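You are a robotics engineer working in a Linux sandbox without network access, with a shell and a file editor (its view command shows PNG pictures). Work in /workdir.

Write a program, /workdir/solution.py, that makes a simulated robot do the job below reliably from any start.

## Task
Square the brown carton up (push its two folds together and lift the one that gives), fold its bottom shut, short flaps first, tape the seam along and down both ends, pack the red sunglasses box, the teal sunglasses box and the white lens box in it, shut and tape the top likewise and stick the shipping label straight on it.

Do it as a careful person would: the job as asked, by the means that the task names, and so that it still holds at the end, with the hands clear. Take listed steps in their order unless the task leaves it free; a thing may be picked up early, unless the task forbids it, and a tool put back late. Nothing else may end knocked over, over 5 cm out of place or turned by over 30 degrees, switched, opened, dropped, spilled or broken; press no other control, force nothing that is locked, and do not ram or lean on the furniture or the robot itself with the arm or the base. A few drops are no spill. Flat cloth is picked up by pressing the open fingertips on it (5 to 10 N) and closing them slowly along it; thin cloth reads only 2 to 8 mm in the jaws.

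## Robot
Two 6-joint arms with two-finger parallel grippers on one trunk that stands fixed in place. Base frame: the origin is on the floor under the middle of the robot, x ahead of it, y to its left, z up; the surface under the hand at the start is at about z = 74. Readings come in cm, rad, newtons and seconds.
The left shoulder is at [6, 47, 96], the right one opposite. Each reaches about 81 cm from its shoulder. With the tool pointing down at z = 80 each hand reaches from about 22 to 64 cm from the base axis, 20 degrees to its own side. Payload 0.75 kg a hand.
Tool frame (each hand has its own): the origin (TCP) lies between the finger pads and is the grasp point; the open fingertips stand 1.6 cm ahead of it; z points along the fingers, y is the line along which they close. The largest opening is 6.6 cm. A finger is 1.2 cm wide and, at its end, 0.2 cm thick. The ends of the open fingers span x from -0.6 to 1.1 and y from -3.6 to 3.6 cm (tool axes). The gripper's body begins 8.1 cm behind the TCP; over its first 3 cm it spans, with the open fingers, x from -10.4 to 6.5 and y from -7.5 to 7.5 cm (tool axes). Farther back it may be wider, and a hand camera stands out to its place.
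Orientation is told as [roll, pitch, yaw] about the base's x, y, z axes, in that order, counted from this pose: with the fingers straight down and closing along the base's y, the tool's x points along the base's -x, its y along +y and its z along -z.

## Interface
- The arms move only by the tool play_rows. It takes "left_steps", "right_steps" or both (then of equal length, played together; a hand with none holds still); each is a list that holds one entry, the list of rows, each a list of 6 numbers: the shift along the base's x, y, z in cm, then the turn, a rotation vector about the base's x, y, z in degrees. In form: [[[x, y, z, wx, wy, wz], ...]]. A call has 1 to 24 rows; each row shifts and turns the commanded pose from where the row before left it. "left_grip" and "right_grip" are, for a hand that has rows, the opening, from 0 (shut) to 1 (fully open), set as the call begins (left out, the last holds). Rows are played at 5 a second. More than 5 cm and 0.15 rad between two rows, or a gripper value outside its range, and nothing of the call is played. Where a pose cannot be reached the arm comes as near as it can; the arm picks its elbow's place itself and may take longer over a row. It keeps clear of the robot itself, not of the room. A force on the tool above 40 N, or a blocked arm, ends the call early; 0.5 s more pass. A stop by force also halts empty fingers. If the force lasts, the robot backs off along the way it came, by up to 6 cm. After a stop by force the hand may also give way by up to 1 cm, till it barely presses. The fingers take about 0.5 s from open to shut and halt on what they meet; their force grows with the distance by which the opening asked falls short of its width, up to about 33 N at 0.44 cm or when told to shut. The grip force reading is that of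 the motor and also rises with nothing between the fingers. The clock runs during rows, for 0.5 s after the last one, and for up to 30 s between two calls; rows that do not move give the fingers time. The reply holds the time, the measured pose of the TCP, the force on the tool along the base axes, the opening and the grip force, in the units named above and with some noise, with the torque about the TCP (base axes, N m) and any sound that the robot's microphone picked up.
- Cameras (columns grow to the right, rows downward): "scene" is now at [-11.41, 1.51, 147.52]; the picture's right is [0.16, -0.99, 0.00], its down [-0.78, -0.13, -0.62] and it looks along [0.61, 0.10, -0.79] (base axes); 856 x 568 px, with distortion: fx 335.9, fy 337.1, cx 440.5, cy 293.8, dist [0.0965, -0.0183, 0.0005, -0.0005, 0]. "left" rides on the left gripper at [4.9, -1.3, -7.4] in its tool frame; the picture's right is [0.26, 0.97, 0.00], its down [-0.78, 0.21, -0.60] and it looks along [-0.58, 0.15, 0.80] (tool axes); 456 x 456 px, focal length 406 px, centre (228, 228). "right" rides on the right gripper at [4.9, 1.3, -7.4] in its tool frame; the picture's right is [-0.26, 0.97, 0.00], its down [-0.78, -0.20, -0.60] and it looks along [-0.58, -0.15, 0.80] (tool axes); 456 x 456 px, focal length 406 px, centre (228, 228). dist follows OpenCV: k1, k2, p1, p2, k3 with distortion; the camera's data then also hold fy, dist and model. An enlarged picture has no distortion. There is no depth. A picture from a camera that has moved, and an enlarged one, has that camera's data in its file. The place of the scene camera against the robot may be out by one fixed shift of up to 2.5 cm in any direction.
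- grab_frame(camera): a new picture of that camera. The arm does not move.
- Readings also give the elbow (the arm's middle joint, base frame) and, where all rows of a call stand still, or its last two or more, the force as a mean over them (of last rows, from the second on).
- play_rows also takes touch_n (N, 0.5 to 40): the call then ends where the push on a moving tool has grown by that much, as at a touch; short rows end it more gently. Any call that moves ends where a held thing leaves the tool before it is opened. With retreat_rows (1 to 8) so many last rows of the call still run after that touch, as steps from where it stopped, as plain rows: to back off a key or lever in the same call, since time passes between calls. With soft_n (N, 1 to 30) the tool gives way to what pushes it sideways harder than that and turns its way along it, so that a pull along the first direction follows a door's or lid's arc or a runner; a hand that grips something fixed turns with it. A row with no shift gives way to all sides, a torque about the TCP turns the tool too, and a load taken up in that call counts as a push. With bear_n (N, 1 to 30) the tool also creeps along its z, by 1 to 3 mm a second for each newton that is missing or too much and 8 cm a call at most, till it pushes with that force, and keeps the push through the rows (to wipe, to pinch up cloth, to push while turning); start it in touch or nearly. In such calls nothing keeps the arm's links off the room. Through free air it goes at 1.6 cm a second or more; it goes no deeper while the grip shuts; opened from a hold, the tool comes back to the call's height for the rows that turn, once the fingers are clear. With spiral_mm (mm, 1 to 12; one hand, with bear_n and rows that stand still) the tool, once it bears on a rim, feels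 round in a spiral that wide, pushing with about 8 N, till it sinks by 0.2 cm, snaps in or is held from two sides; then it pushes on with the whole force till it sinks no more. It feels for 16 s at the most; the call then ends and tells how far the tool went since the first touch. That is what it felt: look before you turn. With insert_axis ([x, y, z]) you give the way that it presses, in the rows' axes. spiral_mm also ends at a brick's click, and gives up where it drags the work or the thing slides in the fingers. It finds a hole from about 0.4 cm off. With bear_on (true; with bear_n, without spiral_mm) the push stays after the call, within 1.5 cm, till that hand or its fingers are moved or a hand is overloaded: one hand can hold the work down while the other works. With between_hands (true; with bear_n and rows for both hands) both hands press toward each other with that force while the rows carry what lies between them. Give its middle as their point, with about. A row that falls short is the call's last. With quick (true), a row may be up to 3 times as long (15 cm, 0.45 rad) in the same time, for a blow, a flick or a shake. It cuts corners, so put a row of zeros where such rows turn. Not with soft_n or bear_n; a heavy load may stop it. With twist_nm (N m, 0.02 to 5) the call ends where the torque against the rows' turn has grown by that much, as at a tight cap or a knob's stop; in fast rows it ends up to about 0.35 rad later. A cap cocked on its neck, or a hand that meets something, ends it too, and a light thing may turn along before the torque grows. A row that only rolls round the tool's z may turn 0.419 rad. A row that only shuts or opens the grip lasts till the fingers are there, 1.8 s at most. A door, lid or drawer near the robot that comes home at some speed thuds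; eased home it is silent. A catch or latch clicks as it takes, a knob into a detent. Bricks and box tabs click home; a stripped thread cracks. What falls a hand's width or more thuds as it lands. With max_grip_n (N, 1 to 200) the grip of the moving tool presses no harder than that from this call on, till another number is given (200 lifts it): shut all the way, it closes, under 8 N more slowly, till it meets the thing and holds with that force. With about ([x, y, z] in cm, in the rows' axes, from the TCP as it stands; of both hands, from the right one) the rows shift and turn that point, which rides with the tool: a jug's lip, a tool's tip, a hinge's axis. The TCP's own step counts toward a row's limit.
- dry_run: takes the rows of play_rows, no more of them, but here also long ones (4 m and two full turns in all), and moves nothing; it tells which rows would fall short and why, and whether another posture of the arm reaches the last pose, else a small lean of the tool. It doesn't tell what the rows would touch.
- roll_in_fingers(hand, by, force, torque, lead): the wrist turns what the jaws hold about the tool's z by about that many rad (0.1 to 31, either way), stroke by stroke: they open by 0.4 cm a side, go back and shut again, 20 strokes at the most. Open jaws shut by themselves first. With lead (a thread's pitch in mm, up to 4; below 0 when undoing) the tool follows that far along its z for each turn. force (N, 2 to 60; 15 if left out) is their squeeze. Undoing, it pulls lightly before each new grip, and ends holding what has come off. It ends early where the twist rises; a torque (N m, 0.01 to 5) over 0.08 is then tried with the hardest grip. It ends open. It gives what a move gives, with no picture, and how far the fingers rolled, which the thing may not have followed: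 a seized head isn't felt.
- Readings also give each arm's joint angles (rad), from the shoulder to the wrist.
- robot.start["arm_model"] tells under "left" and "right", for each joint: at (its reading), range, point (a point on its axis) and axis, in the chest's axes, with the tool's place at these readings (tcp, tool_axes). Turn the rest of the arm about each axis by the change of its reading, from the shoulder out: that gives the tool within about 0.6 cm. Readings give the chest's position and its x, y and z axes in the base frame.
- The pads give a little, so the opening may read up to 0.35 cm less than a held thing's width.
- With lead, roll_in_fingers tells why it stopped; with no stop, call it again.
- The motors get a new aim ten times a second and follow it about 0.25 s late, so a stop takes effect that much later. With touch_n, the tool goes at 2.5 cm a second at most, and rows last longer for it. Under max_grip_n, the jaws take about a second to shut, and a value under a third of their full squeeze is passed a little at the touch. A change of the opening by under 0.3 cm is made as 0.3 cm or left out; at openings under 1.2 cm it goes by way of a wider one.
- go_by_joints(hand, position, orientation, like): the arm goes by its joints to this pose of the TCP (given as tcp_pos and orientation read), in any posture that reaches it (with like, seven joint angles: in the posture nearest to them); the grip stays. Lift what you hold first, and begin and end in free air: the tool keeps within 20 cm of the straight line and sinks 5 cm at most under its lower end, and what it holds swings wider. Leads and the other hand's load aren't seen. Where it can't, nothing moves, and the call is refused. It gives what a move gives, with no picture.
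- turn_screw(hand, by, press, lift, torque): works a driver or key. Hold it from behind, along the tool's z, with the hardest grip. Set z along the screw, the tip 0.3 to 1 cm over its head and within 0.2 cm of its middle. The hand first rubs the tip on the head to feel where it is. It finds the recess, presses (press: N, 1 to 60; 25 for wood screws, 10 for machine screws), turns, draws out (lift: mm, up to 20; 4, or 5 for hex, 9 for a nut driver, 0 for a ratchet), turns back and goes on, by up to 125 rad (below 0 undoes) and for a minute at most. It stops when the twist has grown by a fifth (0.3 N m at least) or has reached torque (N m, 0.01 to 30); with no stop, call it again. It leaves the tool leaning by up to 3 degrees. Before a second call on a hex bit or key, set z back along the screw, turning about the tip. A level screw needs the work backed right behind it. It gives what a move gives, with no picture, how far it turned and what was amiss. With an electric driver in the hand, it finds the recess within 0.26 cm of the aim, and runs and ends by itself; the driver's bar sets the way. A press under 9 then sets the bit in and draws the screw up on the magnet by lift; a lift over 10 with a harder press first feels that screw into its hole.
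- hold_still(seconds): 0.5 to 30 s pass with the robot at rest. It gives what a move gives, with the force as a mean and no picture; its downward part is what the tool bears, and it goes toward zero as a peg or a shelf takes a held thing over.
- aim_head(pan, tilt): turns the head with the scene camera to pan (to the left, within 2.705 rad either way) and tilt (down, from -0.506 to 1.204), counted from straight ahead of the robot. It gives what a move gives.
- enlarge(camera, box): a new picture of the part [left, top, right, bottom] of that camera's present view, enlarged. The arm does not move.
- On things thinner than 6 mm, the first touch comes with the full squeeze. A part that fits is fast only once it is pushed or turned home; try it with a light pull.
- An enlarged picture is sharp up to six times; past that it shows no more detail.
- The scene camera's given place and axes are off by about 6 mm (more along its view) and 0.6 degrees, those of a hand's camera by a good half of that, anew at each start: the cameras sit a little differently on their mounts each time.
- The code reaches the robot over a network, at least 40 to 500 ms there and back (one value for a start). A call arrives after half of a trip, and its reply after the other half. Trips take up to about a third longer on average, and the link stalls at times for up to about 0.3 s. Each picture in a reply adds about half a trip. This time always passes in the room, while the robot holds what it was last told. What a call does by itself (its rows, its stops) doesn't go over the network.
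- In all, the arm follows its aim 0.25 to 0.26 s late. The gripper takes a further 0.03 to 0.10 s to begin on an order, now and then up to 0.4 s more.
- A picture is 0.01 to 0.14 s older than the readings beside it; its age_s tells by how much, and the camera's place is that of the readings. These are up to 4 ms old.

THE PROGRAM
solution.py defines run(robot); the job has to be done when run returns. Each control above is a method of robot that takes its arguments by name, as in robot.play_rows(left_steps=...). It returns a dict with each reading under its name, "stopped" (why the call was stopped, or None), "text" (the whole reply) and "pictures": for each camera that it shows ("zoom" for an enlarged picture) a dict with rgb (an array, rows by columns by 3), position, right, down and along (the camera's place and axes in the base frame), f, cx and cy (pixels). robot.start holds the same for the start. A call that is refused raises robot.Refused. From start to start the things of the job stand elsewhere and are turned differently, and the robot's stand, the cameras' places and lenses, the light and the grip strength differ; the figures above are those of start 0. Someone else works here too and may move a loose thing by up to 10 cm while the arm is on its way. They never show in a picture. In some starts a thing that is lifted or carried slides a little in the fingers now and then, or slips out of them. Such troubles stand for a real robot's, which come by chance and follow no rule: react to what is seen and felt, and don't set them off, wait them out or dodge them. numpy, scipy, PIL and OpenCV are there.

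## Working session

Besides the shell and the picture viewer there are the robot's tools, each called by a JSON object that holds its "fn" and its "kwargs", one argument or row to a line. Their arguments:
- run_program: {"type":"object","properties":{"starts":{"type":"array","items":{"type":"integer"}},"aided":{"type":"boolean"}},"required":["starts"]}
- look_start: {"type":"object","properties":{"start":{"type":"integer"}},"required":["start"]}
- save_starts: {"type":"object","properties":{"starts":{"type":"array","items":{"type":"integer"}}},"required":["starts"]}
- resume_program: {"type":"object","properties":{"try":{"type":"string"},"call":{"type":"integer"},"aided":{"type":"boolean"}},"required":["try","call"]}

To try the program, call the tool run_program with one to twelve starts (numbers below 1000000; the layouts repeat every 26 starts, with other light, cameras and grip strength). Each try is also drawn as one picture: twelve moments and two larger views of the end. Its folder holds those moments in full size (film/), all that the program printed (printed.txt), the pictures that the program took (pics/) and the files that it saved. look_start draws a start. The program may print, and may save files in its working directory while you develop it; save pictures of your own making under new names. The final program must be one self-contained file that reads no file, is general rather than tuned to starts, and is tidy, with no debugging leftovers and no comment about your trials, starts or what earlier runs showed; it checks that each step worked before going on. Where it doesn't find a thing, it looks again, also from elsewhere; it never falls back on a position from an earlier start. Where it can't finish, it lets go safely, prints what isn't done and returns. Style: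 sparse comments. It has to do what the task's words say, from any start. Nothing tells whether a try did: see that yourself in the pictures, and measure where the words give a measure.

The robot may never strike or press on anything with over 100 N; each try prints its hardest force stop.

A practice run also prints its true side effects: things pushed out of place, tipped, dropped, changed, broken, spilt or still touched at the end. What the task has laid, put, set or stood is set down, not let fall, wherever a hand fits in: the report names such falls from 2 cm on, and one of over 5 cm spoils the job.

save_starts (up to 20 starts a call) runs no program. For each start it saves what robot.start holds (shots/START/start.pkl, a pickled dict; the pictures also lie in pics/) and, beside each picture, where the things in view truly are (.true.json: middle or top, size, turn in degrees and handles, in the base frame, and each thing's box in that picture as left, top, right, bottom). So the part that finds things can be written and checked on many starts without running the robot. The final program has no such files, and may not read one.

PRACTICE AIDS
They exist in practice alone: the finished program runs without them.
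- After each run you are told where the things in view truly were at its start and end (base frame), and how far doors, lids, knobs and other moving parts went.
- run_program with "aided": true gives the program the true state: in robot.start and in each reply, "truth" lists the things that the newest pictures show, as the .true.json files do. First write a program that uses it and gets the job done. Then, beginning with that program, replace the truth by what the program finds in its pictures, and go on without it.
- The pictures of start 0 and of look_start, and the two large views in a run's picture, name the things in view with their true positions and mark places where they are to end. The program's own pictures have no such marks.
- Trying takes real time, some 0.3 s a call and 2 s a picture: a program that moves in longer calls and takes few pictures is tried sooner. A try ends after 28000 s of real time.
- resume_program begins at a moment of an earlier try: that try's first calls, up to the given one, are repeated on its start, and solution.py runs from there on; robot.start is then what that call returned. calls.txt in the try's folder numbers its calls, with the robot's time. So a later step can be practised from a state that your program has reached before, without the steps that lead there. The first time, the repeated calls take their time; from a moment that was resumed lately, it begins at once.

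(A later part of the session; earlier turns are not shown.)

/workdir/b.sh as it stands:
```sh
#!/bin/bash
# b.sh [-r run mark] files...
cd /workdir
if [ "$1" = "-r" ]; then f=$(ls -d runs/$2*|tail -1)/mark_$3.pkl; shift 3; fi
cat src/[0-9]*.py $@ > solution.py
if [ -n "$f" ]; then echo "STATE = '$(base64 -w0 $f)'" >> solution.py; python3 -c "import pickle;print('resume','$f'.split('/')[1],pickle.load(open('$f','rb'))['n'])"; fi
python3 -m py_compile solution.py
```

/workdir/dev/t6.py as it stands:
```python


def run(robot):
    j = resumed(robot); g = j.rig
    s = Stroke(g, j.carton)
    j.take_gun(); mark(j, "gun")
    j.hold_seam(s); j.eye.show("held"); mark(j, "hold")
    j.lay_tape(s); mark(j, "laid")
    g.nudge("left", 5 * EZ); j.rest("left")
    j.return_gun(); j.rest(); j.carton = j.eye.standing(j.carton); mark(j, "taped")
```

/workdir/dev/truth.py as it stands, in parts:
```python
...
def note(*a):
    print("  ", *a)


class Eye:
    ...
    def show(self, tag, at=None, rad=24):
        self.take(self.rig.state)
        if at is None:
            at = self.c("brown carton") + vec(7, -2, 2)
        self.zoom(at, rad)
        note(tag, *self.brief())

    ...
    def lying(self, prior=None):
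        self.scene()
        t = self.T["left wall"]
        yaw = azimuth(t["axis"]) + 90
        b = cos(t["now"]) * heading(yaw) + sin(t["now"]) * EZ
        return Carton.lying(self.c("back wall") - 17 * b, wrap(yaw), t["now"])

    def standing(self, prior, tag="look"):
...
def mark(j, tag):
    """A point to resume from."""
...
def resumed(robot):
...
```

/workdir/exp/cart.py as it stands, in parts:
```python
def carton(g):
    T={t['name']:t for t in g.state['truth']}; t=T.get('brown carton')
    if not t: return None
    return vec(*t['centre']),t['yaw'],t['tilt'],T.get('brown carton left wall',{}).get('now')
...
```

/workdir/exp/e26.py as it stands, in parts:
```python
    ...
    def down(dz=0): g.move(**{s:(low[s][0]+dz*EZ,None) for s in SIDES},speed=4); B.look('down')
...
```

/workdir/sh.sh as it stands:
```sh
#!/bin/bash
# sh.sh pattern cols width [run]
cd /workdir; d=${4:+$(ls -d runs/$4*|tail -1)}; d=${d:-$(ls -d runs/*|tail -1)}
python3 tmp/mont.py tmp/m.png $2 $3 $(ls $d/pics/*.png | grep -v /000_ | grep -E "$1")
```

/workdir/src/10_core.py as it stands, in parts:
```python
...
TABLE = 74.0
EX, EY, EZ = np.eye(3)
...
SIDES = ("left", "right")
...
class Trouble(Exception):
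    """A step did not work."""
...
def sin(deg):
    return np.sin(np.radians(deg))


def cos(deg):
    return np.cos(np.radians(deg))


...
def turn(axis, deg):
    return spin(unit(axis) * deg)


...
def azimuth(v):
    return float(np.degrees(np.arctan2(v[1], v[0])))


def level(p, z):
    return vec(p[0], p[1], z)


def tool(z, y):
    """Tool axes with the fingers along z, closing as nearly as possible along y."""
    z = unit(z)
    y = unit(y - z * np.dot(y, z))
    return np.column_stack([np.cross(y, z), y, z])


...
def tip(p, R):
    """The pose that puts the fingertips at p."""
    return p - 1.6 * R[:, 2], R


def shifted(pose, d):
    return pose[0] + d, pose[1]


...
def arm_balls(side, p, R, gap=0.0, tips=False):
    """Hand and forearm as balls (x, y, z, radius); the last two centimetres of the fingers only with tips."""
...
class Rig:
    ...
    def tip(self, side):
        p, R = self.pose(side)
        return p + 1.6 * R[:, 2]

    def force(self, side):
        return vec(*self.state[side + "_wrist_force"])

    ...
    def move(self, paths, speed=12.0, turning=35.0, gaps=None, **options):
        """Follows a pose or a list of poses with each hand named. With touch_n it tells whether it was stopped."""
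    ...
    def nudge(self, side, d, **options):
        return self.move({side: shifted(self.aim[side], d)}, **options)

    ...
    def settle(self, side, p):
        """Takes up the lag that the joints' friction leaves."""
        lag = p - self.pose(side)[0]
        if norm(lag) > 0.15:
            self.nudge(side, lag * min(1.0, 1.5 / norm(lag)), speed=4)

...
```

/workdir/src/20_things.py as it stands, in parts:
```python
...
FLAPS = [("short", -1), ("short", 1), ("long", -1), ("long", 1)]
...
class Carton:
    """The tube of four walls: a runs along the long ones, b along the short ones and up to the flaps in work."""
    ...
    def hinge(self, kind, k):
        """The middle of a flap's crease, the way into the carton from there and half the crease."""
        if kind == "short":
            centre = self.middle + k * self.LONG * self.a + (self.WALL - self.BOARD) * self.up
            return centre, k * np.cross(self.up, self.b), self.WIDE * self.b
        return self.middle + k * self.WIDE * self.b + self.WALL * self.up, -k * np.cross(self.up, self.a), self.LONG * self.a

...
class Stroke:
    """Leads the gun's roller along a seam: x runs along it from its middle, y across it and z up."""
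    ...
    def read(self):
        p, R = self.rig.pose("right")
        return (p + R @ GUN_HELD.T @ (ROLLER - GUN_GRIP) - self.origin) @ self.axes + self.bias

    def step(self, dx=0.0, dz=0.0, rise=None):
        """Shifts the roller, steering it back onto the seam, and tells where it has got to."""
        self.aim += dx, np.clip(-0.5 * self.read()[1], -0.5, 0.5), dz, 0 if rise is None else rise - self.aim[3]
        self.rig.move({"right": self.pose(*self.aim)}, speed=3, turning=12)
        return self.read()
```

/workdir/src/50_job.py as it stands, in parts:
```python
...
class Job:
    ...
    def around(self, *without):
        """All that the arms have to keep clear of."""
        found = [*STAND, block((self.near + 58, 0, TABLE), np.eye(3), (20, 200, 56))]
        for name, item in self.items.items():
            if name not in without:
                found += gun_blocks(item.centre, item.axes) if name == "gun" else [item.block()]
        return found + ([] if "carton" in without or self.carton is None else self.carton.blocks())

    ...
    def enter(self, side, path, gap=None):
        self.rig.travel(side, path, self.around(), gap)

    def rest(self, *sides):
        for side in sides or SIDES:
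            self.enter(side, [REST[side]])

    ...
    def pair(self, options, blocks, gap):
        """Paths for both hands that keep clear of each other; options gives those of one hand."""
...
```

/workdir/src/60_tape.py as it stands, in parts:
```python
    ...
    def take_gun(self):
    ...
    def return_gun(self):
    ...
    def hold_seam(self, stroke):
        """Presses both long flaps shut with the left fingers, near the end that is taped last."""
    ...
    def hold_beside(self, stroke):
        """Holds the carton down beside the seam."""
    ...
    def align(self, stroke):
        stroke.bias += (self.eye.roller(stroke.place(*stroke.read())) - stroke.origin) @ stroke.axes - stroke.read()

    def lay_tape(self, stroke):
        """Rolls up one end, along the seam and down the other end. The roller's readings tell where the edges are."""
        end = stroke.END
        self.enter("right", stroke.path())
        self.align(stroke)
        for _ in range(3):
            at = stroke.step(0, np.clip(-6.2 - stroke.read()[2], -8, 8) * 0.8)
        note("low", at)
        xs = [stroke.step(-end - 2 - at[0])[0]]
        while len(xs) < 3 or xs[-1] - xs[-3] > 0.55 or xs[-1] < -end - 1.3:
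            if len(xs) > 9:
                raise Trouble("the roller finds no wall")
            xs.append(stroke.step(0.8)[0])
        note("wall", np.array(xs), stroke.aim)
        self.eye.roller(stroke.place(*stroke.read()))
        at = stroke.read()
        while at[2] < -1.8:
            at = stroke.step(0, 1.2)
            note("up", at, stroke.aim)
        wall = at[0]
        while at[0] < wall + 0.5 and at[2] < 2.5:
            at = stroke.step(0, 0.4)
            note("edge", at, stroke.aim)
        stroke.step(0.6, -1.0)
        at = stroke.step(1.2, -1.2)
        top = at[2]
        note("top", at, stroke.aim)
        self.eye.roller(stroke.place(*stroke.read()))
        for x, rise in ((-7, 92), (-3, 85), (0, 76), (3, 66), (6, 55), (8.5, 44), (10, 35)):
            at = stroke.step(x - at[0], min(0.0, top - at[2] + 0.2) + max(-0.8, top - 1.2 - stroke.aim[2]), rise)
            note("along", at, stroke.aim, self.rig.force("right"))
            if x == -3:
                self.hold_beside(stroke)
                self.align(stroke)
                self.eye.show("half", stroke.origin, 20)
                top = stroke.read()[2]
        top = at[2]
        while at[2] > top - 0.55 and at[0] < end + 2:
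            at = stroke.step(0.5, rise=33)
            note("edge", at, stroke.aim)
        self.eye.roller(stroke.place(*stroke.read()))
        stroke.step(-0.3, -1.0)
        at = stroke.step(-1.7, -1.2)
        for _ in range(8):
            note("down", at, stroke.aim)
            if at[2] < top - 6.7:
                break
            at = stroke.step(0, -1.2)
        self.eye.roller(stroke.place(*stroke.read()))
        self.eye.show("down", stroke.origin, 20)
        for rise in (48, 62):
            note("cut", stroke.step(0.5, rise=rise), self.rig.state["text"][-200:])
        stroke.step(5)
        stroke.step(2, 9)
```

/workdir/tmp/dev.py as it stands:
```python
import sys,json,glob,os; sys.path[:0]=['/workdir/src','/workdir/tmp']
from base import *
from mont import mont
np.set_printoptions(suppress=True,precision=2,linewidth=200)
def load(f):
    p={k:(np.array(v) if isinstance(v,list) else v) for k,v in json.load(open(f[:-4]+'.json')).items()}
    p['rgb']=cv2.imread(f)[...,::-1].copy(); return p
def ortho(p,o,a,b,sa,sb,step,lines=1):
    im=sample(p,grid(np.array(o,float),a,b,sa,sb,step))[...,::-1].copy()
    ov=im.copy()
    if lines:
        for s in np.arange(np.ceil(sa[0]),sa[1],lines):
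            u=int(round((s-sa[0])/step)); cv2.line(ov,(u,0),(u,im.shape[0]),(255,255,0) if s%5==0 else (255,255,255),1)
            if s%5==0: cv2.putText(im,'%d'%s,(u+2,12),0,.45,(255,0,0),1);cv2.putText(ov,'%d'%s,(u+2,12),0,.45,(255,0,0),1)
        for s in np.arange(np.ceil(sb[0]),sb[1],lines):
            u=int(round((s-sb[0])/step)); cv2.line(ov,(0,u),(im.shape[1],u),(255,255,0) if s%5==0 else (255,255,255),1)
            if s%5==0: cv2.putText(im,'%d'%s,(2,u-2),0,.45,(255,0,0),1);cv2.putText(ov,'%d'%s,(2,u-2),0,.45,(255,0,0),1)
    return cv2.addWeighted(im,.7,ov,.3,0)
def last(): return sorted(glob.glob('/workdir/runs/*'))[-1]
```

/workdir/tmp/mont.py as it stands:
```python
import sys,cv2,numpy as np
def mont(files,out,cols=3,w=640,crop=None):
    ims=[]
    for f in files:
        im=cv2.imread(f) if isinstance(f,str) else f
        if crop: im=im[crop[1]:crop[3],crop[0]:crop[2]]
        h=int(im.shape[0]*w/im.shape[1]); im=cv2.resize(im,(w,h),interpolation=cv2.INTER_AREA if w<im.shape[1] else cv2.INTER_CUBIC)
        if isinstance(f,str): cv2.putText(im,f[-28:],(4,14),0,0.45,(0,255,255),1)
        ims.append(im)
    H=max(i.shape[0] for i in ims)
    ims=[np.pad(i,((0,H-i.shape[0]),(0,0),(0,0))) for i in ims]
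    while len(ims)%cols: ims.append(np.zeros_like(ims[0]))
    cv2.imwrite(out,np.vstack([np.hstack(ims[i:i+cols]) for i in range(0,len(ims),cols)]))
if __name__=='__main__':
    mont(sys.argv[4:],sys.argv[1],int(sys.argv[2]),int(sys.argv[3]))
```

{"fn": "resume_program", "kwargs": {
  "try": "050_start1",
  "call": 193,
  "aided": true
}}

```text
start 1: the program crashed; ended at 512 s after 37 calls; force stops 0; side effects: parcel back bottom is still touched; parcel front bottom is still touched; parcel gun is still touched; picture: runs/057_start1/film.png
truly, at the start (base frame, cm): brown carton middle [34.7, -12.3, 74.2], turned -76.0 degrees; red sunglasses box middle [41.1, 8.3, 76.1], turned 13.0 degrees; brown carton inside top [30.4, -13.4, 82.8], turned -76.0 degrees; teal sunglasses box middle [43.6, 19.9, 76.1], turned 9.0 degrees; white lens box middle [59.5, 5.6, 76.0], turned -164.0 degrees; shipping label middle [58.3, 22.5, 81.5], turned -93.0 degrees; brown carton left wall middle [33.9, -8.9, 74.9], turned to 2.0 degrees (shut 90.0, open 0.0); brown carton left bottom flap middle [25.2, -11.1, 74.9], turned to 0.0 degrees (shut 90.0, open 0.0); brown carton front bottom flap middle [25.6, -14.6, 74.2], turned to 0.0 degrees (shut 90.0, open 0.0); brown carton left top flap middle [42.6, -6.7, 74.9], turned to 0.0 degrees (shut 90.0, open 0.0); brown carton back wall middle [39.0, -28.7, 75.2], turned to 178.0 degrees (shut 90.0, open 0.0); brown carton back bottom flap middle [29.9, -31.1, 75.2], turned to 0.0 degrees (shut 90.0, open 0.0); brown carton front top flap middle [43.8, -10.0, 74.2], turned to 0.0 degrees (shut 90.0, open 0.0); brown carton back top flap middle [48.1, -26.4, 75.2], turned to 0.0 degrees (shut 90.0,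 open 0.0); label feeder middle [60.9, 22.4, 77.7], turned -93.0 degrees
truly, at the end (base frame, cm): brown carton middle [34.5, -16.5, 87.6], turned -41.0 degrees; red sunglasses box middle [34.4, 28.0, 76.1], turned 16.0 degrees; brown carton inside top [40.2, -9.9, 92.1], turned -41.0 degrees; teal sunglasses box middle [43.6, 19.9, 76.1], turned 9.0 degrees; white lens box middle [59.5, 5.6, 76.0], turned -164.0 degrees; shipping label middle [58.3, 22.5, 81.5], turned -93.0 degrees; brown carton left bottom flap middle [34.4, -5.0, 92.3], turned to 90.0 degrees (shut 90.0, open 0.0); red tape gun middle [49.6, -18.1, 108.6], turned -48.0 degrees; brown carton left wall middle [31.2, -2.1, 87.6], turned to 88.4 degrees (shut 90.0, open 0.0); brown carton front bottom flap middle [37.4, -13.2, 92.8], turned to 89.0 degrees (shut 90.0, open 0.0); brown carton back bottom flap middle [43.5, -7.0, 92.7], turned to 90.3 degrees (shut 90.0, open 0.0); brown carton back wall middle [46.3, -3.7, 87.6], turned to 91.6 degrees (shut 90.0, open 0.0); brown carton right bottom flap middle [46.4, -15.2, 92.3], turned to 90.0 degrees (shut 90.0, open 0.0); brown carton left top flap middle [31.2, -2.0, 78.7], turned to -0.9 degrees (shut 90.0, open 0.0); brown carton front top flap middle [34.6, -16.4, 78.3], turned to 1.3 degrees (shut 90.0, open 0.0); brown carton right wall middle [49.6, -18.1, 87.6], turned to 88.4 degrees (shut 90.0, open 0.0)
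truly, parts that move: brown carton left wall turns from 90 (shut) to 0 (open) degrees: 2 at the start, 2 to 89.3 on the way, 88.4 at the end; brown carton left bottom flap turns from 90 (shut) to 0 (open) degrees: 0 at the start, 0 to 90 on the way, 90 at the end; brown carton front bottom flap turns from 90 (shut) to 0 (open) degrees: 0 at the start, 0 to 89.1 on the way, 89 at the end; brown carton left top flap turns from 90 (shut) to 0 (open) degrees: 0 at the start, -0.9 to 0 on the way, -0.9 at the end; brown carton back wall turns from 90 (shut) to 0 (open) degrees: 178 at the start, 90.7 to 178 on the way, 91.6 at the end; brown carton back bottom flap turns from 90 (shut) to 0 (open) degrees: 0 at the start, 0 to 90.3 on the way, 90.3 at the end; brown carton front top flap turns from 90 (shut) to 0 (open) degrees: 0 at the start, 0 to 1.3 on the way, 1.3 at the end; brown carton back top flap turns from 90 (shut) to 0 (open) degrees: 0 at the start, 0 to 2.2 on the way, 0.7 at the end
MARK gun 201
   plan left 2.0 
   held {'backB': 90, 'frontB': 89, 'leftB': 90, 'leftwall': 89, 'rightB': 90} [34.7, -16.5, 87.6] -41.0 90
MARK hold 208
   gun err [-2.  2.  1.] roller err [ 0.27 -0.22 -0.32] gap 2.19
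   low [-18.05   0.07  -5.98]
   wall [-15.41 -14.6  -13.76 -13.74 -13.51] [-11.77  -0.8   -3.51 100.  ]
   gun err [-3.  2.  1.] roller err [ 0.11 -0.15 -0.  ] gap 2.19
   up [-13.35   0.3   -5.6 ] [-11.77  -0.92  -2.31 100.  ]
   up [-13.32   0.05  -3.95] [-11.77  -1.07  -1.11 100.  ]
   up [-13.34  -0.13  -2.38] [-11.77  -1.09   0.09 100.  ]
   up [-13.33  -0.21  -0.73] [-11.77  -1.03   1.29 100.  ]
   edge [-13.29  -0.16  -0.28] [-11.77  -0.93   1.69 100.  ]
   edge [-12.91  -0.21   0.3 ] [-11.77  -0.85   2.09 100.  ]
   edge [-12.66  -0.08   0.59] [-11.77  -0.74   2.49 100.  ]
   top [-12.79  -0.42   0.34] [ -9.97  -0.46   0.29 100.  ]
   gun err [-4.  1.  1.] roller err [-0.1  -0.36 -0.07] gap 2.19
   along [-9.1  -0.41  0.15] [-4.18 -0.26 -0.51 92.  ] [11.8 -3.6 12.6]
Traceback (most recent call last):
  File "solution.py", line 1279, in run
    j.lay_tape(s); mark(j, "laid")
    ~~~~~~~~~~^^^
  File "solution.py", line 1072, in lay_tape
    at = stroke.step(x - at[0], min(0.0, top - at[2] + 0.2) + max(-0.8, top - 1.2 - stroke.aim[2]), rise)
  File "solution.py", line 520, in step
    self.rig.move({"right": self.pose(*self.aim)}, speed=3, turning=12)
    ~~~~~~~~~~~~~^^^^^^^^^^^^^^^^^^^^^^^^^^^^^^^^^^^^^^^^^^^^^^^^^^^^^^
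  File "solution.py", line 280, in move
    raise Trouble(self.state["stopped"] or "a pose is out of reach")
<run_path>.Trouble: stopped in row 7 (right hand): the arm was blocked; the commanded pose is now the measured one
```

```bash
cd /workdir && python3 - <<'E'
s=open('src/60_tape.py').read()
s=s.replace('''        while at[0] < wall + 0.5 and at[2] < 2.5:
            at = stroke.step(0, 0.4)
            note("edge", at, stroke.aim)
        stroke.step(0.6, -1.0)
        at = stroke.step(1.2, -1.2)
''','''        while at[0] < wall + 1.3 and at[2] < 3:
            at = stroke.step(0.4 * (at[0] > wall + 0.3), 0.4)
            note("edge", at, stroke.aim)
        at = stroke.step(0.3, top_guess - 1.0 - stroke.aim[2])
''').replace("at = stroke.step(0.3, top_guess - 1.0 - stroke.aim[2])","at = stroke.step(0.3, at[2] - 0.6 - stroke.aim[2])")
s=s.replace('''            at = stroke.step(x - at[0], min(0.0, top - at[2] + 0.2) + max(-0.8, top - 1.2 - stroke.aim[2]), rise)''','''            at = stroke.step(x - at[0], min(0.0, top - at[2] + 0.2) + np.clip(top - 0.8 - stroke.aim[2], -0.8, 0), rise)''')
open('src/60_tape.py','w').write(s)
s=open('dev/t6.py').read()
s=s.replace('''    j.take_gun(); mark(j, "gun")
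    j.hold_seam(s); j.eye.show("held"); mark(j, "hold")
''','')
open('dev/t6.py','w').write(s)
E
./b.sh -r 057 hold dev/truth.py dev/t6.py
```

```text
resume 057_start1 208
```

{"fn": "resume_program", "kwargs": {
  "try": "057_start1",
  "call": 208,
  "aided": true
}}

```text
start 1: the program ran to its end; ended at 629 s after 77 calls; force stops 0; side effects: none; picture: runs/058_start1/film.png
truly, at the start (base frame, cm): brown carton middle [34.7, -12.3, 74.2], turned -76.0 degrees; red sunglasses box middle [41.1, 8.3, 76.1], turned 13.0 degrees; brown carton inside top [30.4, -13.4, 82.8], turned -76.0 degrees; teal sunglasses box middle [43.6, 19.9, 76.1], turned 9.0 degrees; white lens box middle [59.5, 5.6, 76.0], turned -164.0 degrees; shipping label middle [58.3, 22.5, 81.5], turned -93.0 degrees; brown carton left wall middle [33.9, -8.9, 74.9], turned to 2.0 degrees (shut 90.0, open 0.0); brown carton left bottom flap middle [25.2, -11.1, 74.9], turned to 0.0 degrees (shut 90.0, open 0.0); brown carton front bottom flap middle [25.6, -14.6, 74.2], turned to 0.0 degrees (shut 90.0, open 0.0); brown carton left top flap middle [42.6, -6.7, 74.9], turned to 0.0 degrees (shut 90.0, open 0.0); brown carton back wall middle [39.0, -28.7, 75.2], turned to 178.0 degrees (shut 90.0, open 0.0); brown carton back bottom flap middle [29.9, -31.1, 75.2], turned to 0.0 degrees (shut 90.0, open 0.0); brown carton front top flap middle [43.8, -10.0, 74.2], turned to 0.0 degrees (shut 90.0, open 0.0); brown carton back top flap middle [48.1, -26.4, 75.2], turned to 0.0 degrees (shut 90.0, open 0.0); label feeder middle [60.9, 22.4, 77.7], turned -93.0 degrees
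truly, at the end (base frame, cm): brown carton middle [35.0, -16.8, 87.6], turned -40.0 degrees; red sunglasses box middle [34.4, 28.0, 76.1], turned 16.0 degrees; brown carton inside top [40.7, -10.2, 92.1], turned -40.0 degrees; teal sunglasses box middle [43.6, 19.9, 76.1], turned 9.0 degrees; white lens box middle [59.5, 5.6, 76.0], turned -164.0 degrees; shipping label middle [58.3, 22.5, 81.5], turned -93.0 degrees; red tape gun middle [45.6, -54.8, 76.9], turned 8.0 degrees; brown carton front bottom flap middle [37.8, -13.5, 92.7], turned to 90.2 degrees (shut 90.0, open 0.0); brown carton right bottom flap middle [46.8, -15.3, 92.3], turned to 90.0 degrees (shut 90.0, open 0.0)
truly, parts that move: brown carton left wall turns from 90 (shut) to 0 (open) degrees: 2 at the start, 2 to 89.3 on the way, 88.9 at the end; brown carton left bottom flap turns from 90 (shut) to 0 (open) degrees: 0 at the start, 0 to 90 on the way, 90 at the end; brown carton front bottom flap turns from 90 (shut) to 0 (open) degrees: 0 at the start, 0 to 90.3 on the way, 90.2 at the end; brown carton left top flap turns from 90 (shut) to 0 (open) degrees: 0 at the start, -0.9 to 0 on the way, -0.9 at the end; brown carton back wall turns from 90 (shut) to 0 (open) degrees: 178 at the start, 90.7 to 178 on the way, 91.1 at the end; brown carton back bottom flap turns from 90 (shut) to 0 (open) degrees: 0 at the start, 0 to 90.3 on the way, 90.3 at the end; brown carton front top flap turns from 90 (shut) to 0 (open) degrees: 0 at the start, 0 to 2.7 on the way, 1 at the end; brown carton back top flap turns from 90 (shut) to 0 (open) degrees: 0 at the start, -0.3 to 2.2 on the way, -0.3 at the end
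 -0.57   4.07 100.  ]
   top [-9.84 -0.58  0.46] [ -9.77  -0.48   0.71 100.  ]
   gun err [-5.  0. -4.] roller err [-1.37  0.25  0.52] gap 2.24
   along [-7.28 -0.74  0.52] [-6.93 -0.19 -0.09 92.  ] [ 4.2 -0.6 11.1]
   along [-3.52 -0.45  0.82] [-2.65  0.18 -0.34 85.  ] [ 3.7  0.5 13.3]
   plan left 2.0 
   gun err [-3. -2. -4.] roller err [-1.85 -0.01  0.09] gap 2.27
   half {'backB': 90, 'frontB': 90, 'frontT': 2, 'leftB': 90, 'leftwall': 89, 'rightB': 90} [34.5, -16.7, 87.6] -41.0 90
   along [0.82 0.6  1.06] [ 0.87 -0.28 -0.34 76.  ] [ 0.2 -2.9  8.3]
   along [2.85 0.78 0.51] [ 3.05 -0.58 -0.34 66.  ] [-0.1 -4.3  5.1]
   along [6.26 0.5  0.07] [ 6.2  -0.97 -0.34 55.  ] [-0.5 -4.3  1.8]
   along [ 8.74  0.27 -0.24] [ 8.44 -1.22 -0.34 44.  ] [ 0.4 -5.4  0.3]
   along [10.3   0.31 -0.5 ] [ 9.69 -1.35 -0.34 35.  ] [ 1.7 -6.  -1. ]
   edge [10.79  0.08 -0.5 ] [10.19 -1.51 -0.34 33.  ]
   edge [11.24 -0.03 -0.5 ] [10.69 -1.55 -0.34 33.  ]
   edge [11.8   0.02 -0.53] [11.19 -1.53 -0.34 33.  ]
   edge [12.28  0.01 -0.53] [11.69 -1.54 -0.34 33.  ]
   edge [12.79 -0.06 -0.54] [12.19 -1.54 -0.34 33.  ]
   edge [13.27 -0.05 -0.54] [12.69 -1.51 -0.34 33.  ]
   edge [13.77  0.04 -0.56] [13.19 -1.49 -0.34 33.  ]
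   edge [14.22 -0.02 -0.53] [13.69 -1.51 -0.34 33.  ]
   edge [15.37  0.02 -0.69] [14.19 -1.5  -0.34 33.  ]
   edge [15.73  0.23 -1.54] [14.69 -1.5  -0.34 33.  ]
   gun err [-3. -1.  0.] roller err [ 1.38 -0.9  -0.09] gap 2.19
   down [14.87  0.3  -5.42] [12.69 -1.73 -2.54 33.  ]
   down [14.84  0.14 -6.02] [12.69 -1.88 -3.74 33.  ]
   down [14.83  0.12 -6.85] [12.69 -1.95 -4.94 33.  ]
   down [14.81  0.08 -7.58] [12.69 -2.01 -6.14 33.  ]
   gun err [-3. -2. -0.] roller err [ 1.11 -1.1  -0.15] gap 2.19
   down {'backB': 90, 'frontB': 90, 'leftB': 90, 'leftwall': 89, 'rightB': 90} [34.9, -16.8, 87.6] -40.0 90
   cut [15.28  0.16 -8.83]  allow a turn about the tool's z of: [2.443, -3.491]
chest position: [-0.02, -0.01, 96.01]
chest axes: [[1.0, 0.0, 0.0002], [0.0, 1.0, -0.0001], [-0.0002, 0.0001, 1.0]]
head pan, tilt: [-0.161, 0.984]
   cut [17.15  0.02 -7.93]  allow a turn about the tool's z of: [2.443, -3.665]
chest position: [-0.02, -0.01, 96.01]
chest axes: [[1.0, 0.0, 0.0002], [0.0, 1.0, -0.0001], [-0.0002, 0.0001, 1.0]]
head pan, tilt: [-0.161, 0.984]
MARK laid 266
   gun down {'backB': 90, 'frontB': 90, 'leftB': 90, 'leftwall': 89, 'rightB': 90} [35.0, -16.8, 87.6] -40.0 90
   look {'frontB': 90, 'rightB': 90} [35.0, -16.8, 87.6] -40.0 90
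MARK taped 285
```

```bash
cd /workdir && grep -v "^truly" runs/058_start1/printed.txt | head -19 | cut -c1-120; ./sh.sh 'zoom' 4 400; grep -i -c sound runs/058_start1/log.txt; awk '{print $NF}' runs/058_start1/log.txt | sort | uniq -c | sort -rn | head -5
```

```text
   gun err [-2.  2.  1.] roller err [ 0.28 -0.17 -0.24] gap 2.19
   low [-18.15   0.12  -5.68]
   wall [-15.28 -14.48 -13.72 -13.7  -13.42] [-11.67  -0.86  -3.53 100.  ]
   gun err [-1.  2.  2.] roller err [ 0.32 -0.13 -0.15] gap 2.19
   up [-13.3    0.3   -5.67] [-11.67  -0.94  -2.33 100.  ]
   up [-13.27   0.06  -4.02] [-11.67  -1.09  -1.13 100.  ]
   up [-13.29  -0.09  -2.51] [-11.67  -1.12   0.07 100.  ]
   up [-13.27  -0.14  -1.  ] [-11.67  -1.08   1.27 100.  ]
   edge [-13.23  -0.19  -0.32] [-11.67  -1.01   1.67 100.  ]
   edge [-13.04  -0.22   0.18] [-11.67  -0.91   2.07 100.  ]
   edge [-12.61  -0.09   0.55] [-11.67  -0.8    2.47 100.  ]
   edge [-12.52  -0.11   0.71] [-11.27  -0.76   2.87 100.  ]
   edge [-12.37  -0.13   0.88] [-10.87  -0.7    3.27 100.  ]
   edge [-12.31  -0.12   0.94] [-10.47  -0.64   3.67 100.  ]
   edge [-10.86  -0.18   1.31] [-10.07  -0.57   4.07 100.  ]
   top [-9.84 -0.58  0.46] [ -9.77  -0.48   0.71 100.  ]
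   gun err [-5.  0. -4.] roller err [-1.37  0.25  0.52] gap 2.24
   along [-7.28 -0.74  0.52] [-6.93 -0.19 -0.09 92.  ] [ 4.2 -0.6 11.1]
   along [-3.52 -0.45  0.82] [-2.65  0.18 -0.34 85.  ] [ 3.7  0.5 13.3]
0
     44 g2.2
     14 g2.3
      6 'scene'}
      4 g4.6
      4 g3.9
```

View /workdir/tmp/m.png

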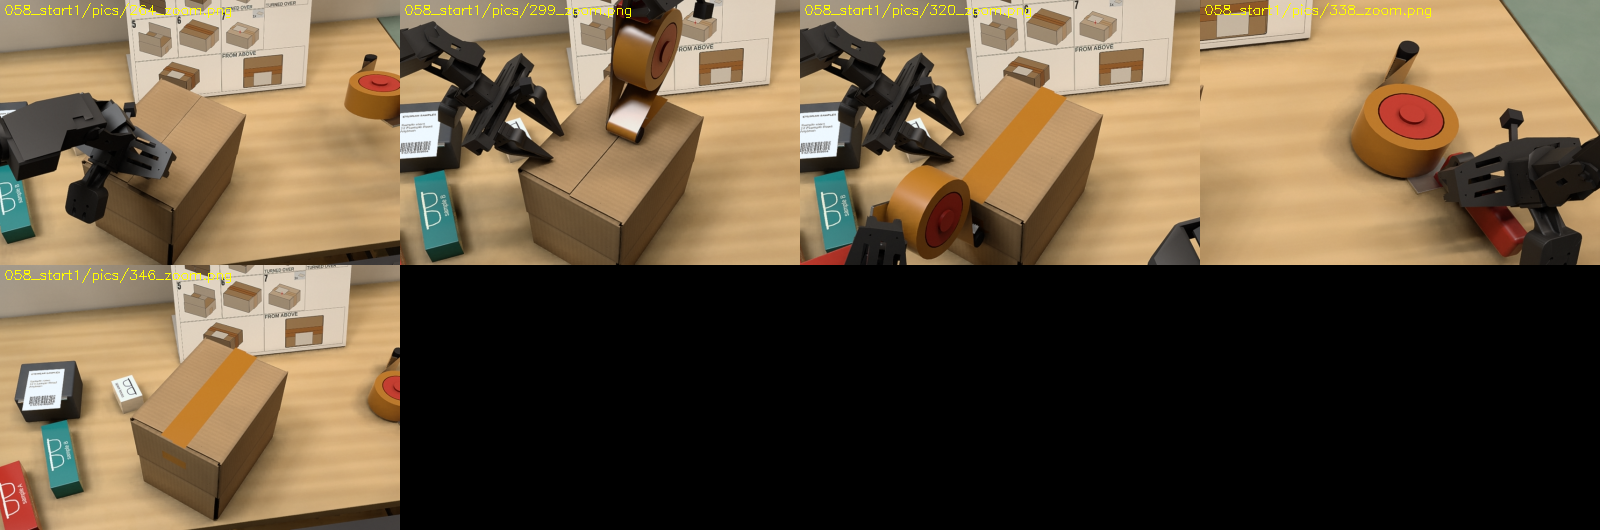

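```bash
cd /workdir
python3 - <<'E'
s=open('src/60_tape.py').read()
s=s[:s.index("    def lay_tape")]
s+='''    def lay_tape(self, stroke):
        """Rolls up one end, along the seam and down the other end. The roller's readings tell where the edges are."""
        self.enter("right", stroke.path())
        self.align(stroke)
        for _ in range(3):
            stroke.step(0, 0.8 * np.clip(-6.5 - stroke.read()[2], -8, 8))
        wall = stroke.press(1)
        at = stroke.climb(1.9)
        for _ in range(2):
            at = stroke.step(wall + 1.4 - at[0])
        stroke.step(0, -0.5 - stroke.aim[2] + at[2] - 1.5)
        at = stroke.read()
        note("top", at, stroke.aim)
        for x, rise in ((-9, 97), (-6, 91), (-3, 85), (0, 76), (3, 66), (6, 55), (8.5, 44), (10, 35)):
            at = stroke.step(x - at[0], at[2] - stroke.aim[2] + np.interp(rise, [35, 100], [-1.0, 0.3]), rise)
            note("along", at, stroke.aim, self.rig.force("right"))
            if x == -3:
                self.hold_beside(stroke)
                self.align(stroke)
                at = stroke.read()
        top = at[2]
        while at[2] > top - 0.55 and at[0] < stroke.END + 3:
            at = stroke.step(0.6, rise=33)
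        note("edge", at, stroke.aim)
        stroke.step(1.5, -2.0)
        stroke.press(-1)
        stroke.climb(top - 1.8)
        stroke.climb(top - 7.8)
        self.eye.show("down", stroke.origin, 20)
        stroke.step(1.2, rise=58)
        stroke.step(5)
        stroke.step(2, 9)

    # ------------------------------------------------------------ turning the carton over

    def tip_over(self):
        """Lifts the carton between two fingertips, off its middle, so that it swings onto its side."""
        K, rig, ends = self.carton, self.rig, self.ends("short")
        away = K.b * np.sign(K.b[0])
        steps = [(0, 0), (0, 5), (1, 10), (5, 9.5), (8, 6), (8.5, 3.2)]

        def options(side):
            _, u, _ = K.hinge(*ends[side])
            start = level(K.middle - 12.36 * u - 6.2 * away, TABLE + 11.5)
            for lean, aside, roll in product((45, 55, 65), range(-30, 31, 15), range(0, 360, 30)):
                R = tool(sin(lean) * u - cos(lean) * EZ + np.tan(np.radians(aside)) * away, away) @ turn(EZ, roll)
                path = [tip(start + d * away + z * EZ, R) for d, z in steps]
                if min((arm_balls(side, *path[0]) @ np.r_[-u, -1])) > -start @ u + 0.3:
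                    yield abs(lean - 55) / 30 + abs(aside) / 40, [shifted(path[0], -3 * u)] + path + [shifted(path[-1], -4 * u)], u, (lean, aside, roll)

        plan = self.pair(options, self.around("carton"), 0.0)
        paths, inward = ({s: plan[s][i] for s in SIDES} for i in (0, 1))
        for s in SIDES:
            self.enter(s, paths[s], 0)
            rig.settle(s, paths[s][0][0])
        spans = []
        while len(spans) < 3 or spans[-3] - spans[-1] > 0.8 or spans[-1] > 27:
            if len(spans) > 9:
                raise Trouble("the carton isn't between the hands")
            rig.move({s: shifted(rig.aim[s], (0.6 if spans else 1.5) * inward[s]) for s in SIDES}, speed=3)
            spans.append((rig.tip("right") - rig.tip("left")) @ inward["left"])
            note("span", spans[-1], rig.force("left"), rig.force("right"))
        lag = {s: rig.aim[s][0] - paths[s][1][0] for s in SIDES}
        for i in (2, 3, 4, 5, 6):
            rig.move({s: shifted(paths[s][i], lag[s]) for s in SIDES}, speed=4)
            self.eye.show("tip %d" % i, K.middle, 24)
        rig.move({s: shifted(paths[s][-1], lag[s]) for s in SIDES}, speed=3)
        self.carton = Carton.lying(K.middle, azimuth(away) - 90, 90)
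'''
open('src/60_tape.py','w').write(s)
s=open('src/20_things.py').read()
s+='''
    def press(self, way):
        """Goes on until an end wall holds the roller back, and tells where."""
        xs = [self.step(way * max(0.8, abs(self.read()[0]) - self.END - 2))[0]]
        while len(xs) < 3 or way * (xs[-1] - xs[-3]) > 0.55 or abs(xs[-1]) > self.END + 2.5:
            if len(xs) > 10:
                raise Trouble("the roller finds no wall")
            xs.append(self.step(0.8 * way)[0])
        note("wall", np.array(xs), self.aim)
        return xs[-1]

    def climb(self, z):
        """Rolls up or down to this height, without passing it by much."""
        at = self.read()
        way = np.sign(z - at[2])
        for _ in range(16):
            if way * (z - at[2]) > 0.1:
                at = self.step(0, way * np.clip(0.6 * abs(z - at[2]), 0.5, 1.5))
        note("climbed", at, self.aim)
        return at
'''
open('src/20_things.py','w').write(s)
E
cat > dev/t6.py <<'E'


def run(robot):
    j = resumed(robot); g = j.rig
    s = Stroke(g, j.carton)
    j.lay_tape(s); mark(j, "laid")
    g.nudge("left", 5 * EZ); j.rest("left")
    j.return_gun(); j.rest(); j.carton = j.eye.standing(j.carton); mark(j, "taped")
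    j.carton.flaps = dict.fromkeys(FLAPS, 90.0)
    j.tip_over(); j.rest(); j.eye.show("lying", j.carton.middle); mark(j, "tipped")
E
./b.sh -r 057 hold dev/truth.py dev/t6.py
```

```text
resume 057_start1 208
```

{"fn": "resume_program", "kwargs": {
  "try": "057_start1",
  "call": 208,
  "aided": true
}}

```text
start 1: the program crashed; ended at 550 s after 34 calls; force stops 0; side effects: parcel is still touched; parcel back bottom is still touched; parcel gun is still touched; picture: runs/059_start1/film.png
truly, at the start (base frame, cm): brown carton middle [34.7, -12.3, 74.2], turned -76.0 degrees; red sunglasses box middle [41.1, 8.3, 76.1], turned 13.0 degrees; brown carton inside top [30.4, -13.4, 82.8], turned -76.0 degrees; teal sunglasses box middle [43.6, 19.9, 76.1], turned 9.0 degrees; white lens box middle [59.5, 5.6, 76.0], turned -164.0 degrees; shipping label middle [58.3, 22.5, 81.5], turned -93.0 degrees; brown carton left wall middle [33.9, -8.9, 74.9], turned to 2.0 degrees (shut 90.0, open 0.0); brown carton left bottom flap middle [25.2, -11.1, 74.9], turned to 0.0 degrees (shut 90.0, open 0.0); brown carton front bottom flap middle [25.6, -14.6, 74.2], turned to 0.0 degrees (shut 90.0, open 0.0); brown carton left top flap middle [42.6, -6.7, 74.9], turned to 0.0 degrees (shut 90.0, open 0.0); brown carton back wall middle [39.0, -28.7, 75.2], turned to 178.0 degrees (shut 90.0, open 0.0); brown carton back bottom flap middle [29.9, -31.1, 75.2], turned to 0.0 degrees (shut 90.0, open 0.0); brown carton front top flap middle [43.8, -10.0, 74.2], turned to 0.0 degrees (shut 90.0, open 0.0); brown carton back top flap middle [48.1, -26.4, 75.2], turned to 0.0 degrees (shut 90.0, open 0.0); label feeder middle [60.9, 22.4, 77.7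], turned -93.0 degrees
truly, at the end (base frame, cm): brown carton middle [19.3, 20.0, 80.9], turned -84.0 degrees; red sunglasses box middle [33.9, 39.1, 76.1], turned 7.0 degrees; brown carton inside top [25.0, 18.0, 88.6], turned -84.0 degrees; teal sunglasses box middle [44.9, 31.6, 76.1], turned -10.0 degrees; white lens box middle [59.5, 5.6, 76.0], turned -164.0 degrees; shipping label middle [58.3, 22.5, 81.5], turned -93.0 degrees; brown carton right bottom flap middle [25.8, 10.2, 86.2], turned to 90.0 degrees (shut 90.0, open 0.0); brown carton right wall middle [28.3, 7.7, 80.8], turned to 87.7 degrees (shut 90.0, open 0.0); brown carton back bottom flap middle [28.6, 16.9, 90.9], turned to 90.3 degrees (shut 90.0, open 0.0); red tape gun middle [27.0, -0.4, 86.2], turned -73.0 degrees; brown carton front bottom flap middle [20.8, 18.1, 87.1], turned to 89.1 degrees (shut 90.0, open 0.0); brown carton right top flap middle [30.0, 5.0, 76.8], turned to -109.5 degrees (shut 90.0, open 0.0); brown carton back wall middle [34.7, 18.3, 88.7], turned to 92.3 degrees (shut 90.0, open 0.0); brown carton left bottom flap middle [24.0, 25.0, 91.1], turned to 90.0 degrees (shut 90.0, open 0.0); brown carton front top flap middle [23.5, 23.2, 73.0], turned to -2.3 degrees (shut 90.0, open 0.0); brown carton left wall middle [25.8, 30.6, 88.7], turned to 87.7 degrees (shut 90.0, open 0.0)
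truly, parts that move: brown carton left wall turns from 90 (shut) to 0 (open) degrees: 2 at the start, 2 to 89 on the way, 87.7 at the end; brown carton left bottom flap turns from 90 (shut) to 0 (open) degrees: 0 at the start, 0 to 90 on the way, 90 at the end; brown carton front bottom flap turns from 90 (shut) to 0 (open) degrees: 0 at the start, 0 to 89.2 on the way, 89.1 at the end; brown carton left top flap turns from 90 (shut) to 0 (open) degrees: 0 at the start, -0.9 to 11.9 on the way, 3.1 at the end; brown carton back wall turns from 90 (shut) to 0 (open) degrees: 178 at the start, 91 to 178 on the way, 92.3 at the end; brown carton back bottom flap turns from 90 (shut) to 0 (open) degrees: 0 at the start, 0 to 90.3 on the way, 90.3 at the end; brown carton front top flap turns from 90 (shut) to 0 (open) degrees: 0 at the start, -3.5 to 2.8 on the way, -2.3 at the end; brown carton back top flap turns from 90 (shut) to 0 (open) degrees: 0 at the start, 0 to 0 on the way, 0 at the end
   gun err [-3.  2.  1.] roller err [ 0.31 -0.27 -0.32] gap 2.19
   wall [-15.38 -14.63 -13.81 -13.8  -13.57] [-11.75  -0.89  -3.78 100.  ]
   climbed [-12.28  -0.24   2.12] [-11.75  -0.74   3.52 100.  ]
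   top [-13.4    0.34  -1.78] [-11.53  -0.39   0.12 100.  ]
   along [-10.73   0.42  -4.36] [-7.13 -0.55 -1.54 97.  ] [11.1 -2.8 -2.8]
   along [-8.39 -0.21 -5.16] [-2.39 -0.76 -4.24 91.  ] [15.7 -5.6  3.4]
   along [ 0.13 -0.12 -6.42] [ 3.   -0.66 -5.16 85.  ] [ 5.7 -2.  -0.4]
   plan left 2.0 
   gun err [-5. -3. -3.] roller err [-2.62 -2.17 -2.99] gap 1.97
   along [  0.11   2.74 -13.23] [-0.01 -1.16 -9.84 76.  ] [ 0.5  0.8 -2.6]
   along [  2.25   2.42 -17.12] [  2.88  -1.66 -13.61  66.  ] [-0.5 -6.2 -1.9]
   along [  2.72   0.71 -18.07] [  6.64  -2.16 -17.72  55.  ] [  5.5 -18.4  17.6]
   along [ 11.39   0.89 -21.25] [ 12.42  -2.51 -18.89  44.  ] [ 0.7 -7.2  7.4]
Traceback (most recent call last):
  File "solution.py", line 1311, in run
    j.lay_tape(s); mark(j, "laid")
    ~~~~~~~~~~^^^
  File "solution.py", line 1077, in lay_tape
    at = stroke.step(x - at[0], at[2] - stroke.aim[2] + np.interp(rise, [35, 100], [-1.0, 0.3]), rise)
  File "solution.py", line 520, in step
    self.rig.move({"right": self.pose(*self.aim)}, speed=3, turning=12)
    ~~~~~~~~~~~~~^^^^^^^^^^^^^^^^^^^^^^^^^^^^^^^^^^^^^^^^^^^^^^^^^^^^^^
  File "solution.py", line 280, in move
    raise Trouble(self.state["stopped"] or "a pose is out of reach")
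<run_path>.Trouble: a pose is out of reach
```

```bash
cd /workdir && cat > tmp/o1.py <<'E'
from dev import *
def H(d): return np.array([np.cos(np.radians(d)),np.sin(np.radians(d)),0])
p=load('/workdir/runs/058_start1/pics/346_zoom.png')
X=H(140);Y=H(230);Z=np.array([0,0,1.])
top=np.array([40.7,-10.2,93.06])
a=ortho(p,top,X,Y,(-16,16),(-11,11),0.04)
b=ortho(p,top+12.36*X,Y,-Z,(-11,11),(-3,19),0.04)
p=load('/workdir/runs/055_start1/pics/305_zoom.png')
c=ortho(p,np.array([39.9,-10.1,93.06]),H(138),H(228),(-16,16),(-11,11),0.04)
cv2.imwrite('/workdir/tmp/m.png',cv2.resize(np.hstack([a,b,c]),None,fx=.75,fy=.75,interpolation=cv2.INTER_AREA))
E
cd tmp && python3 o1.py
```

```text
(no output)
```

View /workdir/tmp/m.png

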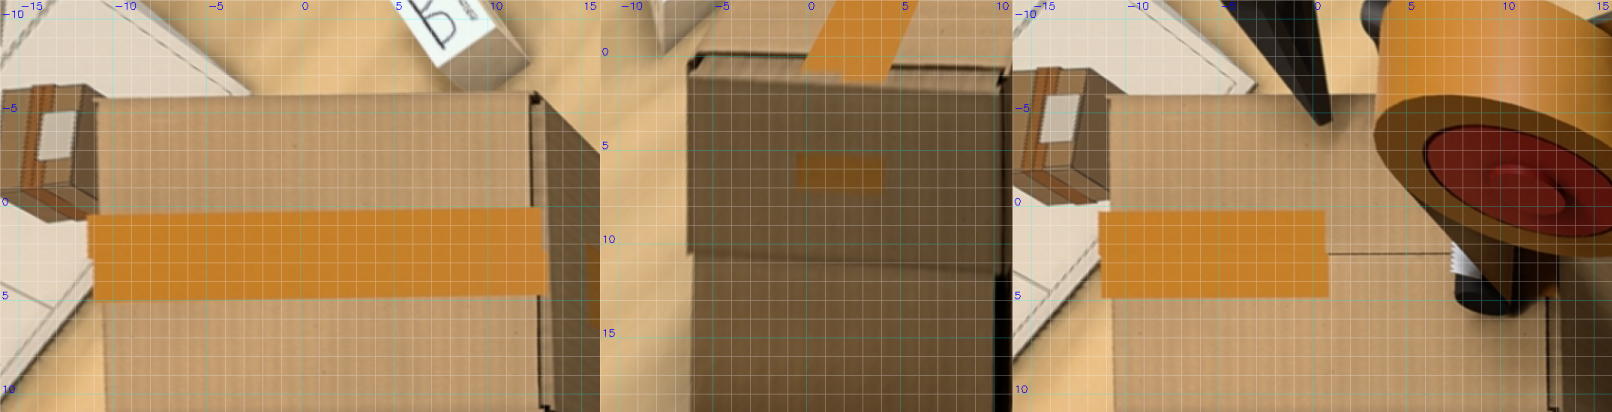

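```bash
cd /workdir
python3 - <<'E'
s=open('src/60_tape.py').read()
a=s.index("        at = stroke.climb(1.9)"); b=s.index("            note(\"along\"")
s=s[:a]+'''        at = stroke.climb(2.0)
        for _ in range(2):
            at = stroke.step(wall + 2.9 - at[0])
        at = stroke.step(0, at[2] - 1.5 - stroke.aim[2])
        note("top", at, stroke.aim)
        at = stroke.step(min(0.0, wall + 2.1 - at[0]))
        note("top", at, stroke.aim)
        for x, rise in ((-9, 97), (-6, 91), (-3, 85), (0, 76), (3, 66), (6, 55), (8.5, 44), (10, 35)):
            if at[2] < -1.8:
                raise Trouble("the roller has left the top")
            at = stroke.step(x - at[0], at[2] - stroke.aim[2] + np.interp(rise, [35, 100], [-1.0, 0.3]), rise)
'''+s[b:]
open('src/60_tape.py','w').write(s)
E
./b.sh -r 057 hold dev/truth.py dev/t6.py
```

```text
resume 057_start1 208
```

{"fn": "resume_program", "kwargs": {
  "try": "057_start1",
  "call": 208,
  "aided": true
}}

```text
start 1: the program crashed; ended at 639 s after 84 calls; force stops 0; side effects: none; picture: runs/060_start1/film.png
truly, at the start (base frame, cm): brown carton middle [34.7, -12.3, 74.2], turned -76.0 degrees; red sunglasses box middle [41.1, 8.3, 76.1], turned 13.0 degrees; brown carton inside top [30.4, -13.4, 82.8], turned -76.0 degrees; teal sunglasses box middle [43.6, 19.9, 76.1], turned 9.0 degrees; white lens box middle [59.5, 5.6, 76.0], turned -164.0 degrees; shipping label middle [58.3, 22.5, 81.5], turned -93.0 degrees; brown carton left wall middle [33.9, -8.9, 74.9], turned to 2.0 degrees (shut 90.0, open 0.0); brown carton left bottom flap middle [25.2, -11.1, 74.9], turned to 0.0 degrees (shut 90.0, open 0.0); brown carton front bottom flap middle [25.6, -14.6,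 74.2], turned to 0.0 degrees (shut 90.0, open 0.0); brown carton left top flap middle [42.6, -6.7, 74.9], turned to 0.0 degrees (shut 90.0, open 0.0); brown carton back wall middle [39.0, -28.7, 75.2], turned to 178.0 degrees (shut 90.0, open 0.0); brown carton back bottom flap middle [29.9, -31.1, 75.2], turned to 0.0 degrees (shut 90.0, open 0.0); brown carton front top flap middle [43.8, -10.0, 74.2], turned to 0.0 degrees (shut 90.0, open 0.0); brown carton back top flap middle [48.1, -26.4, 75.2], turned to 0.0 degrees (shut 90.0, open 0.0); label feeder middle [60.9, 22.4, 77.7], turned -93.0 degrees
truly, at the end (base frame, cm): brown carton middle [34.9, -16.6, 87.6], turned -41.0 degrees; red sunglasses box middle [34.4, 28.0, 76.1], turned 16.0 degrees; brown carton inside top [40.5, -10.1, 92.1], turned -41.0 degrees; teal sunglasses box middle [43.6, 19.9, 76.1], turned 9.0 degrees; white lens box middle [59.5, 5.6, 76.0], turned -164.0 degrees; shipping label middle [58.3, 22.5, 81.5], turned -93.0 degrees; red tape gun middle [46.0, -54.6, 76.9], turned 8.0 degrees; brown carton front bottom flap middle [37.7, -13.4, 92.7], turned to 90.1 degrees (shut 90.0, open 0.0); brown carton right bottom flap middle [46.7, -15.3, 92.3], turned to 90.0 degrees (shut 90.0, open 0.0)
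truly, parts that move: brown carton left wall turns from 90 (shut) to 0 (open) degrees: 2 at the start, 2 to 89 on the way, 88.9 at the end; brown carton left bottom flap turns from 90 (shut) to 0 (open) degrees: 0 at the start, 0 to 90 on the way, 90 at the end; brown carton front bottom flap turns from 90 (shut) to 0 (open) degrees: 0 at the start, 0 to 90.3 on the way, 90.1 at the end; brown carton left top flap turns from 90 (shut) to 0 (open) degrees: 0 at the start, -0.9 to 0 on the way, -0.9 at the end; brown carton back wall turns from 90 (shut) to 0 (open) degrees: 178 at the start, 91 to 178 on the way, 91.1 at the end; brown carton back bottom flap turns from 90 (shut) to 0 (open) degrees: 0 at the start, 0 to 90.3 on the way, 90.3 at the end; brown carton front top flap turns from 90 (shut) to 0 (open) degrees: 0 at the start, 0 to 2.3 on the way, 1.1 at the end; brown carton back top flap turns from 90 (shut) to 0 (open) degrees: 0 at the start, 0 to 0 on the way, 0 at the end
   gun err [-2.  2.  1.] roller err [ 0.26 -0.22 -0.32] gap 2.19
   wall [-15.44 -14.62 -13.85 -13.73 -13.48] [-11.77  -0.87  -3.78 100.  ]
   climbed [-12.24  -0.29   2.41] [-11.77  -0.76   3.68 100.  ]
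   top [-9.78 -0.75  0.04] [ -9.93  -0.39  -0.32 100.  ]
   top [-10.8   -0.14   0.02] [-11.53  -0.02  -0.32 100.  ]
   along [-10.01  -0.29   0.13] [-9.74  0.05  0.26 97.  ] [4.2 0.4 8.2]
   along [-6.12 -0.12  0.39] [-5.73  0.2   0.25 91.  ] [3.5 1.  9.6]
   along [-3.27 -0.06  0.72] [-2.61  0.26  0.39 85.  ] [4.  0.9 9.1]
   plan left 2.0 
   gun err [-2. -1. -4.] roller err [-1.61  0.31  0.2 ] gap 2.27
   along [-0.26  0.69  1.17] [-1.02 -0.16  0.73 76.  ] [ 0.  -0.5  1.4]
   along [2.51 0.48 1.12] [ 2.23 -0.5   0.79 66.  ] [-0.2 -4.   0.8]
   along [5.94 0.22 1.  ] [ 5.72 -0.74  0.52 55.  ] [-0.3 -4.5 -0.1]
   along [8.53 0.06 0.71] [ 8.29 -0.85  0.18 44.  ] [ 0.3 -6.1  1.1]
   along [10.11  0.16  0.26] [ 9.76 -0.88 -0.29 35.  ] [ 0.7 -5.5 -0.8]
   edge [15.65  0.23 -1.17] [14.56 -0.88 -0.29 33.  ]
   wall [15.73 15.53 15.2 ] [13.   -1.37 -2.29 33.  ]
   climbed [14.69 -0.11 -1.43] [13.   -1.27  1.71 33.  ]
   climbed [14.71 -0.09 -7.94] [13.   -1.45 -7.09 33.  ]
   down {'backB': 90, 'frontB': 90, 'leftB': 90, 'leftwall': 89, 'rightB': 90} [34.7, -16.7, 87.6] -41.0 90
MARK laid 273
   gun down {'backB': 90, 'frontB': 90, 'leftB': 90, 'leftwall': 89, 'rightB': 90} [34.9, -16.6, 87.6] -41.0 90
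   look {'frontB': 90, 'rightB': 90} [34.9, -16.6, 87.6] -41.0 90
MARK taped 292
Traceback (most recent call last):
  File "solution.py", line 1318, in run
    j.tip_over(); j.rest(); j.eye.show("lying", j.carton.middle); mark(j, "tipped")
    ~~~~~~~~~~^^
  File "solution.py", line 1116, in tip_over
    plan = self.pair(options, self.around("carton"), 0.0)
  File "solution.py", line 819, in pair
    plans.append((min(one[0], two[0]), {first: one[1:], second: two[1:]}))
                              ~~~^^^
TypeError: 'NoneType' object is not subscriptable
```

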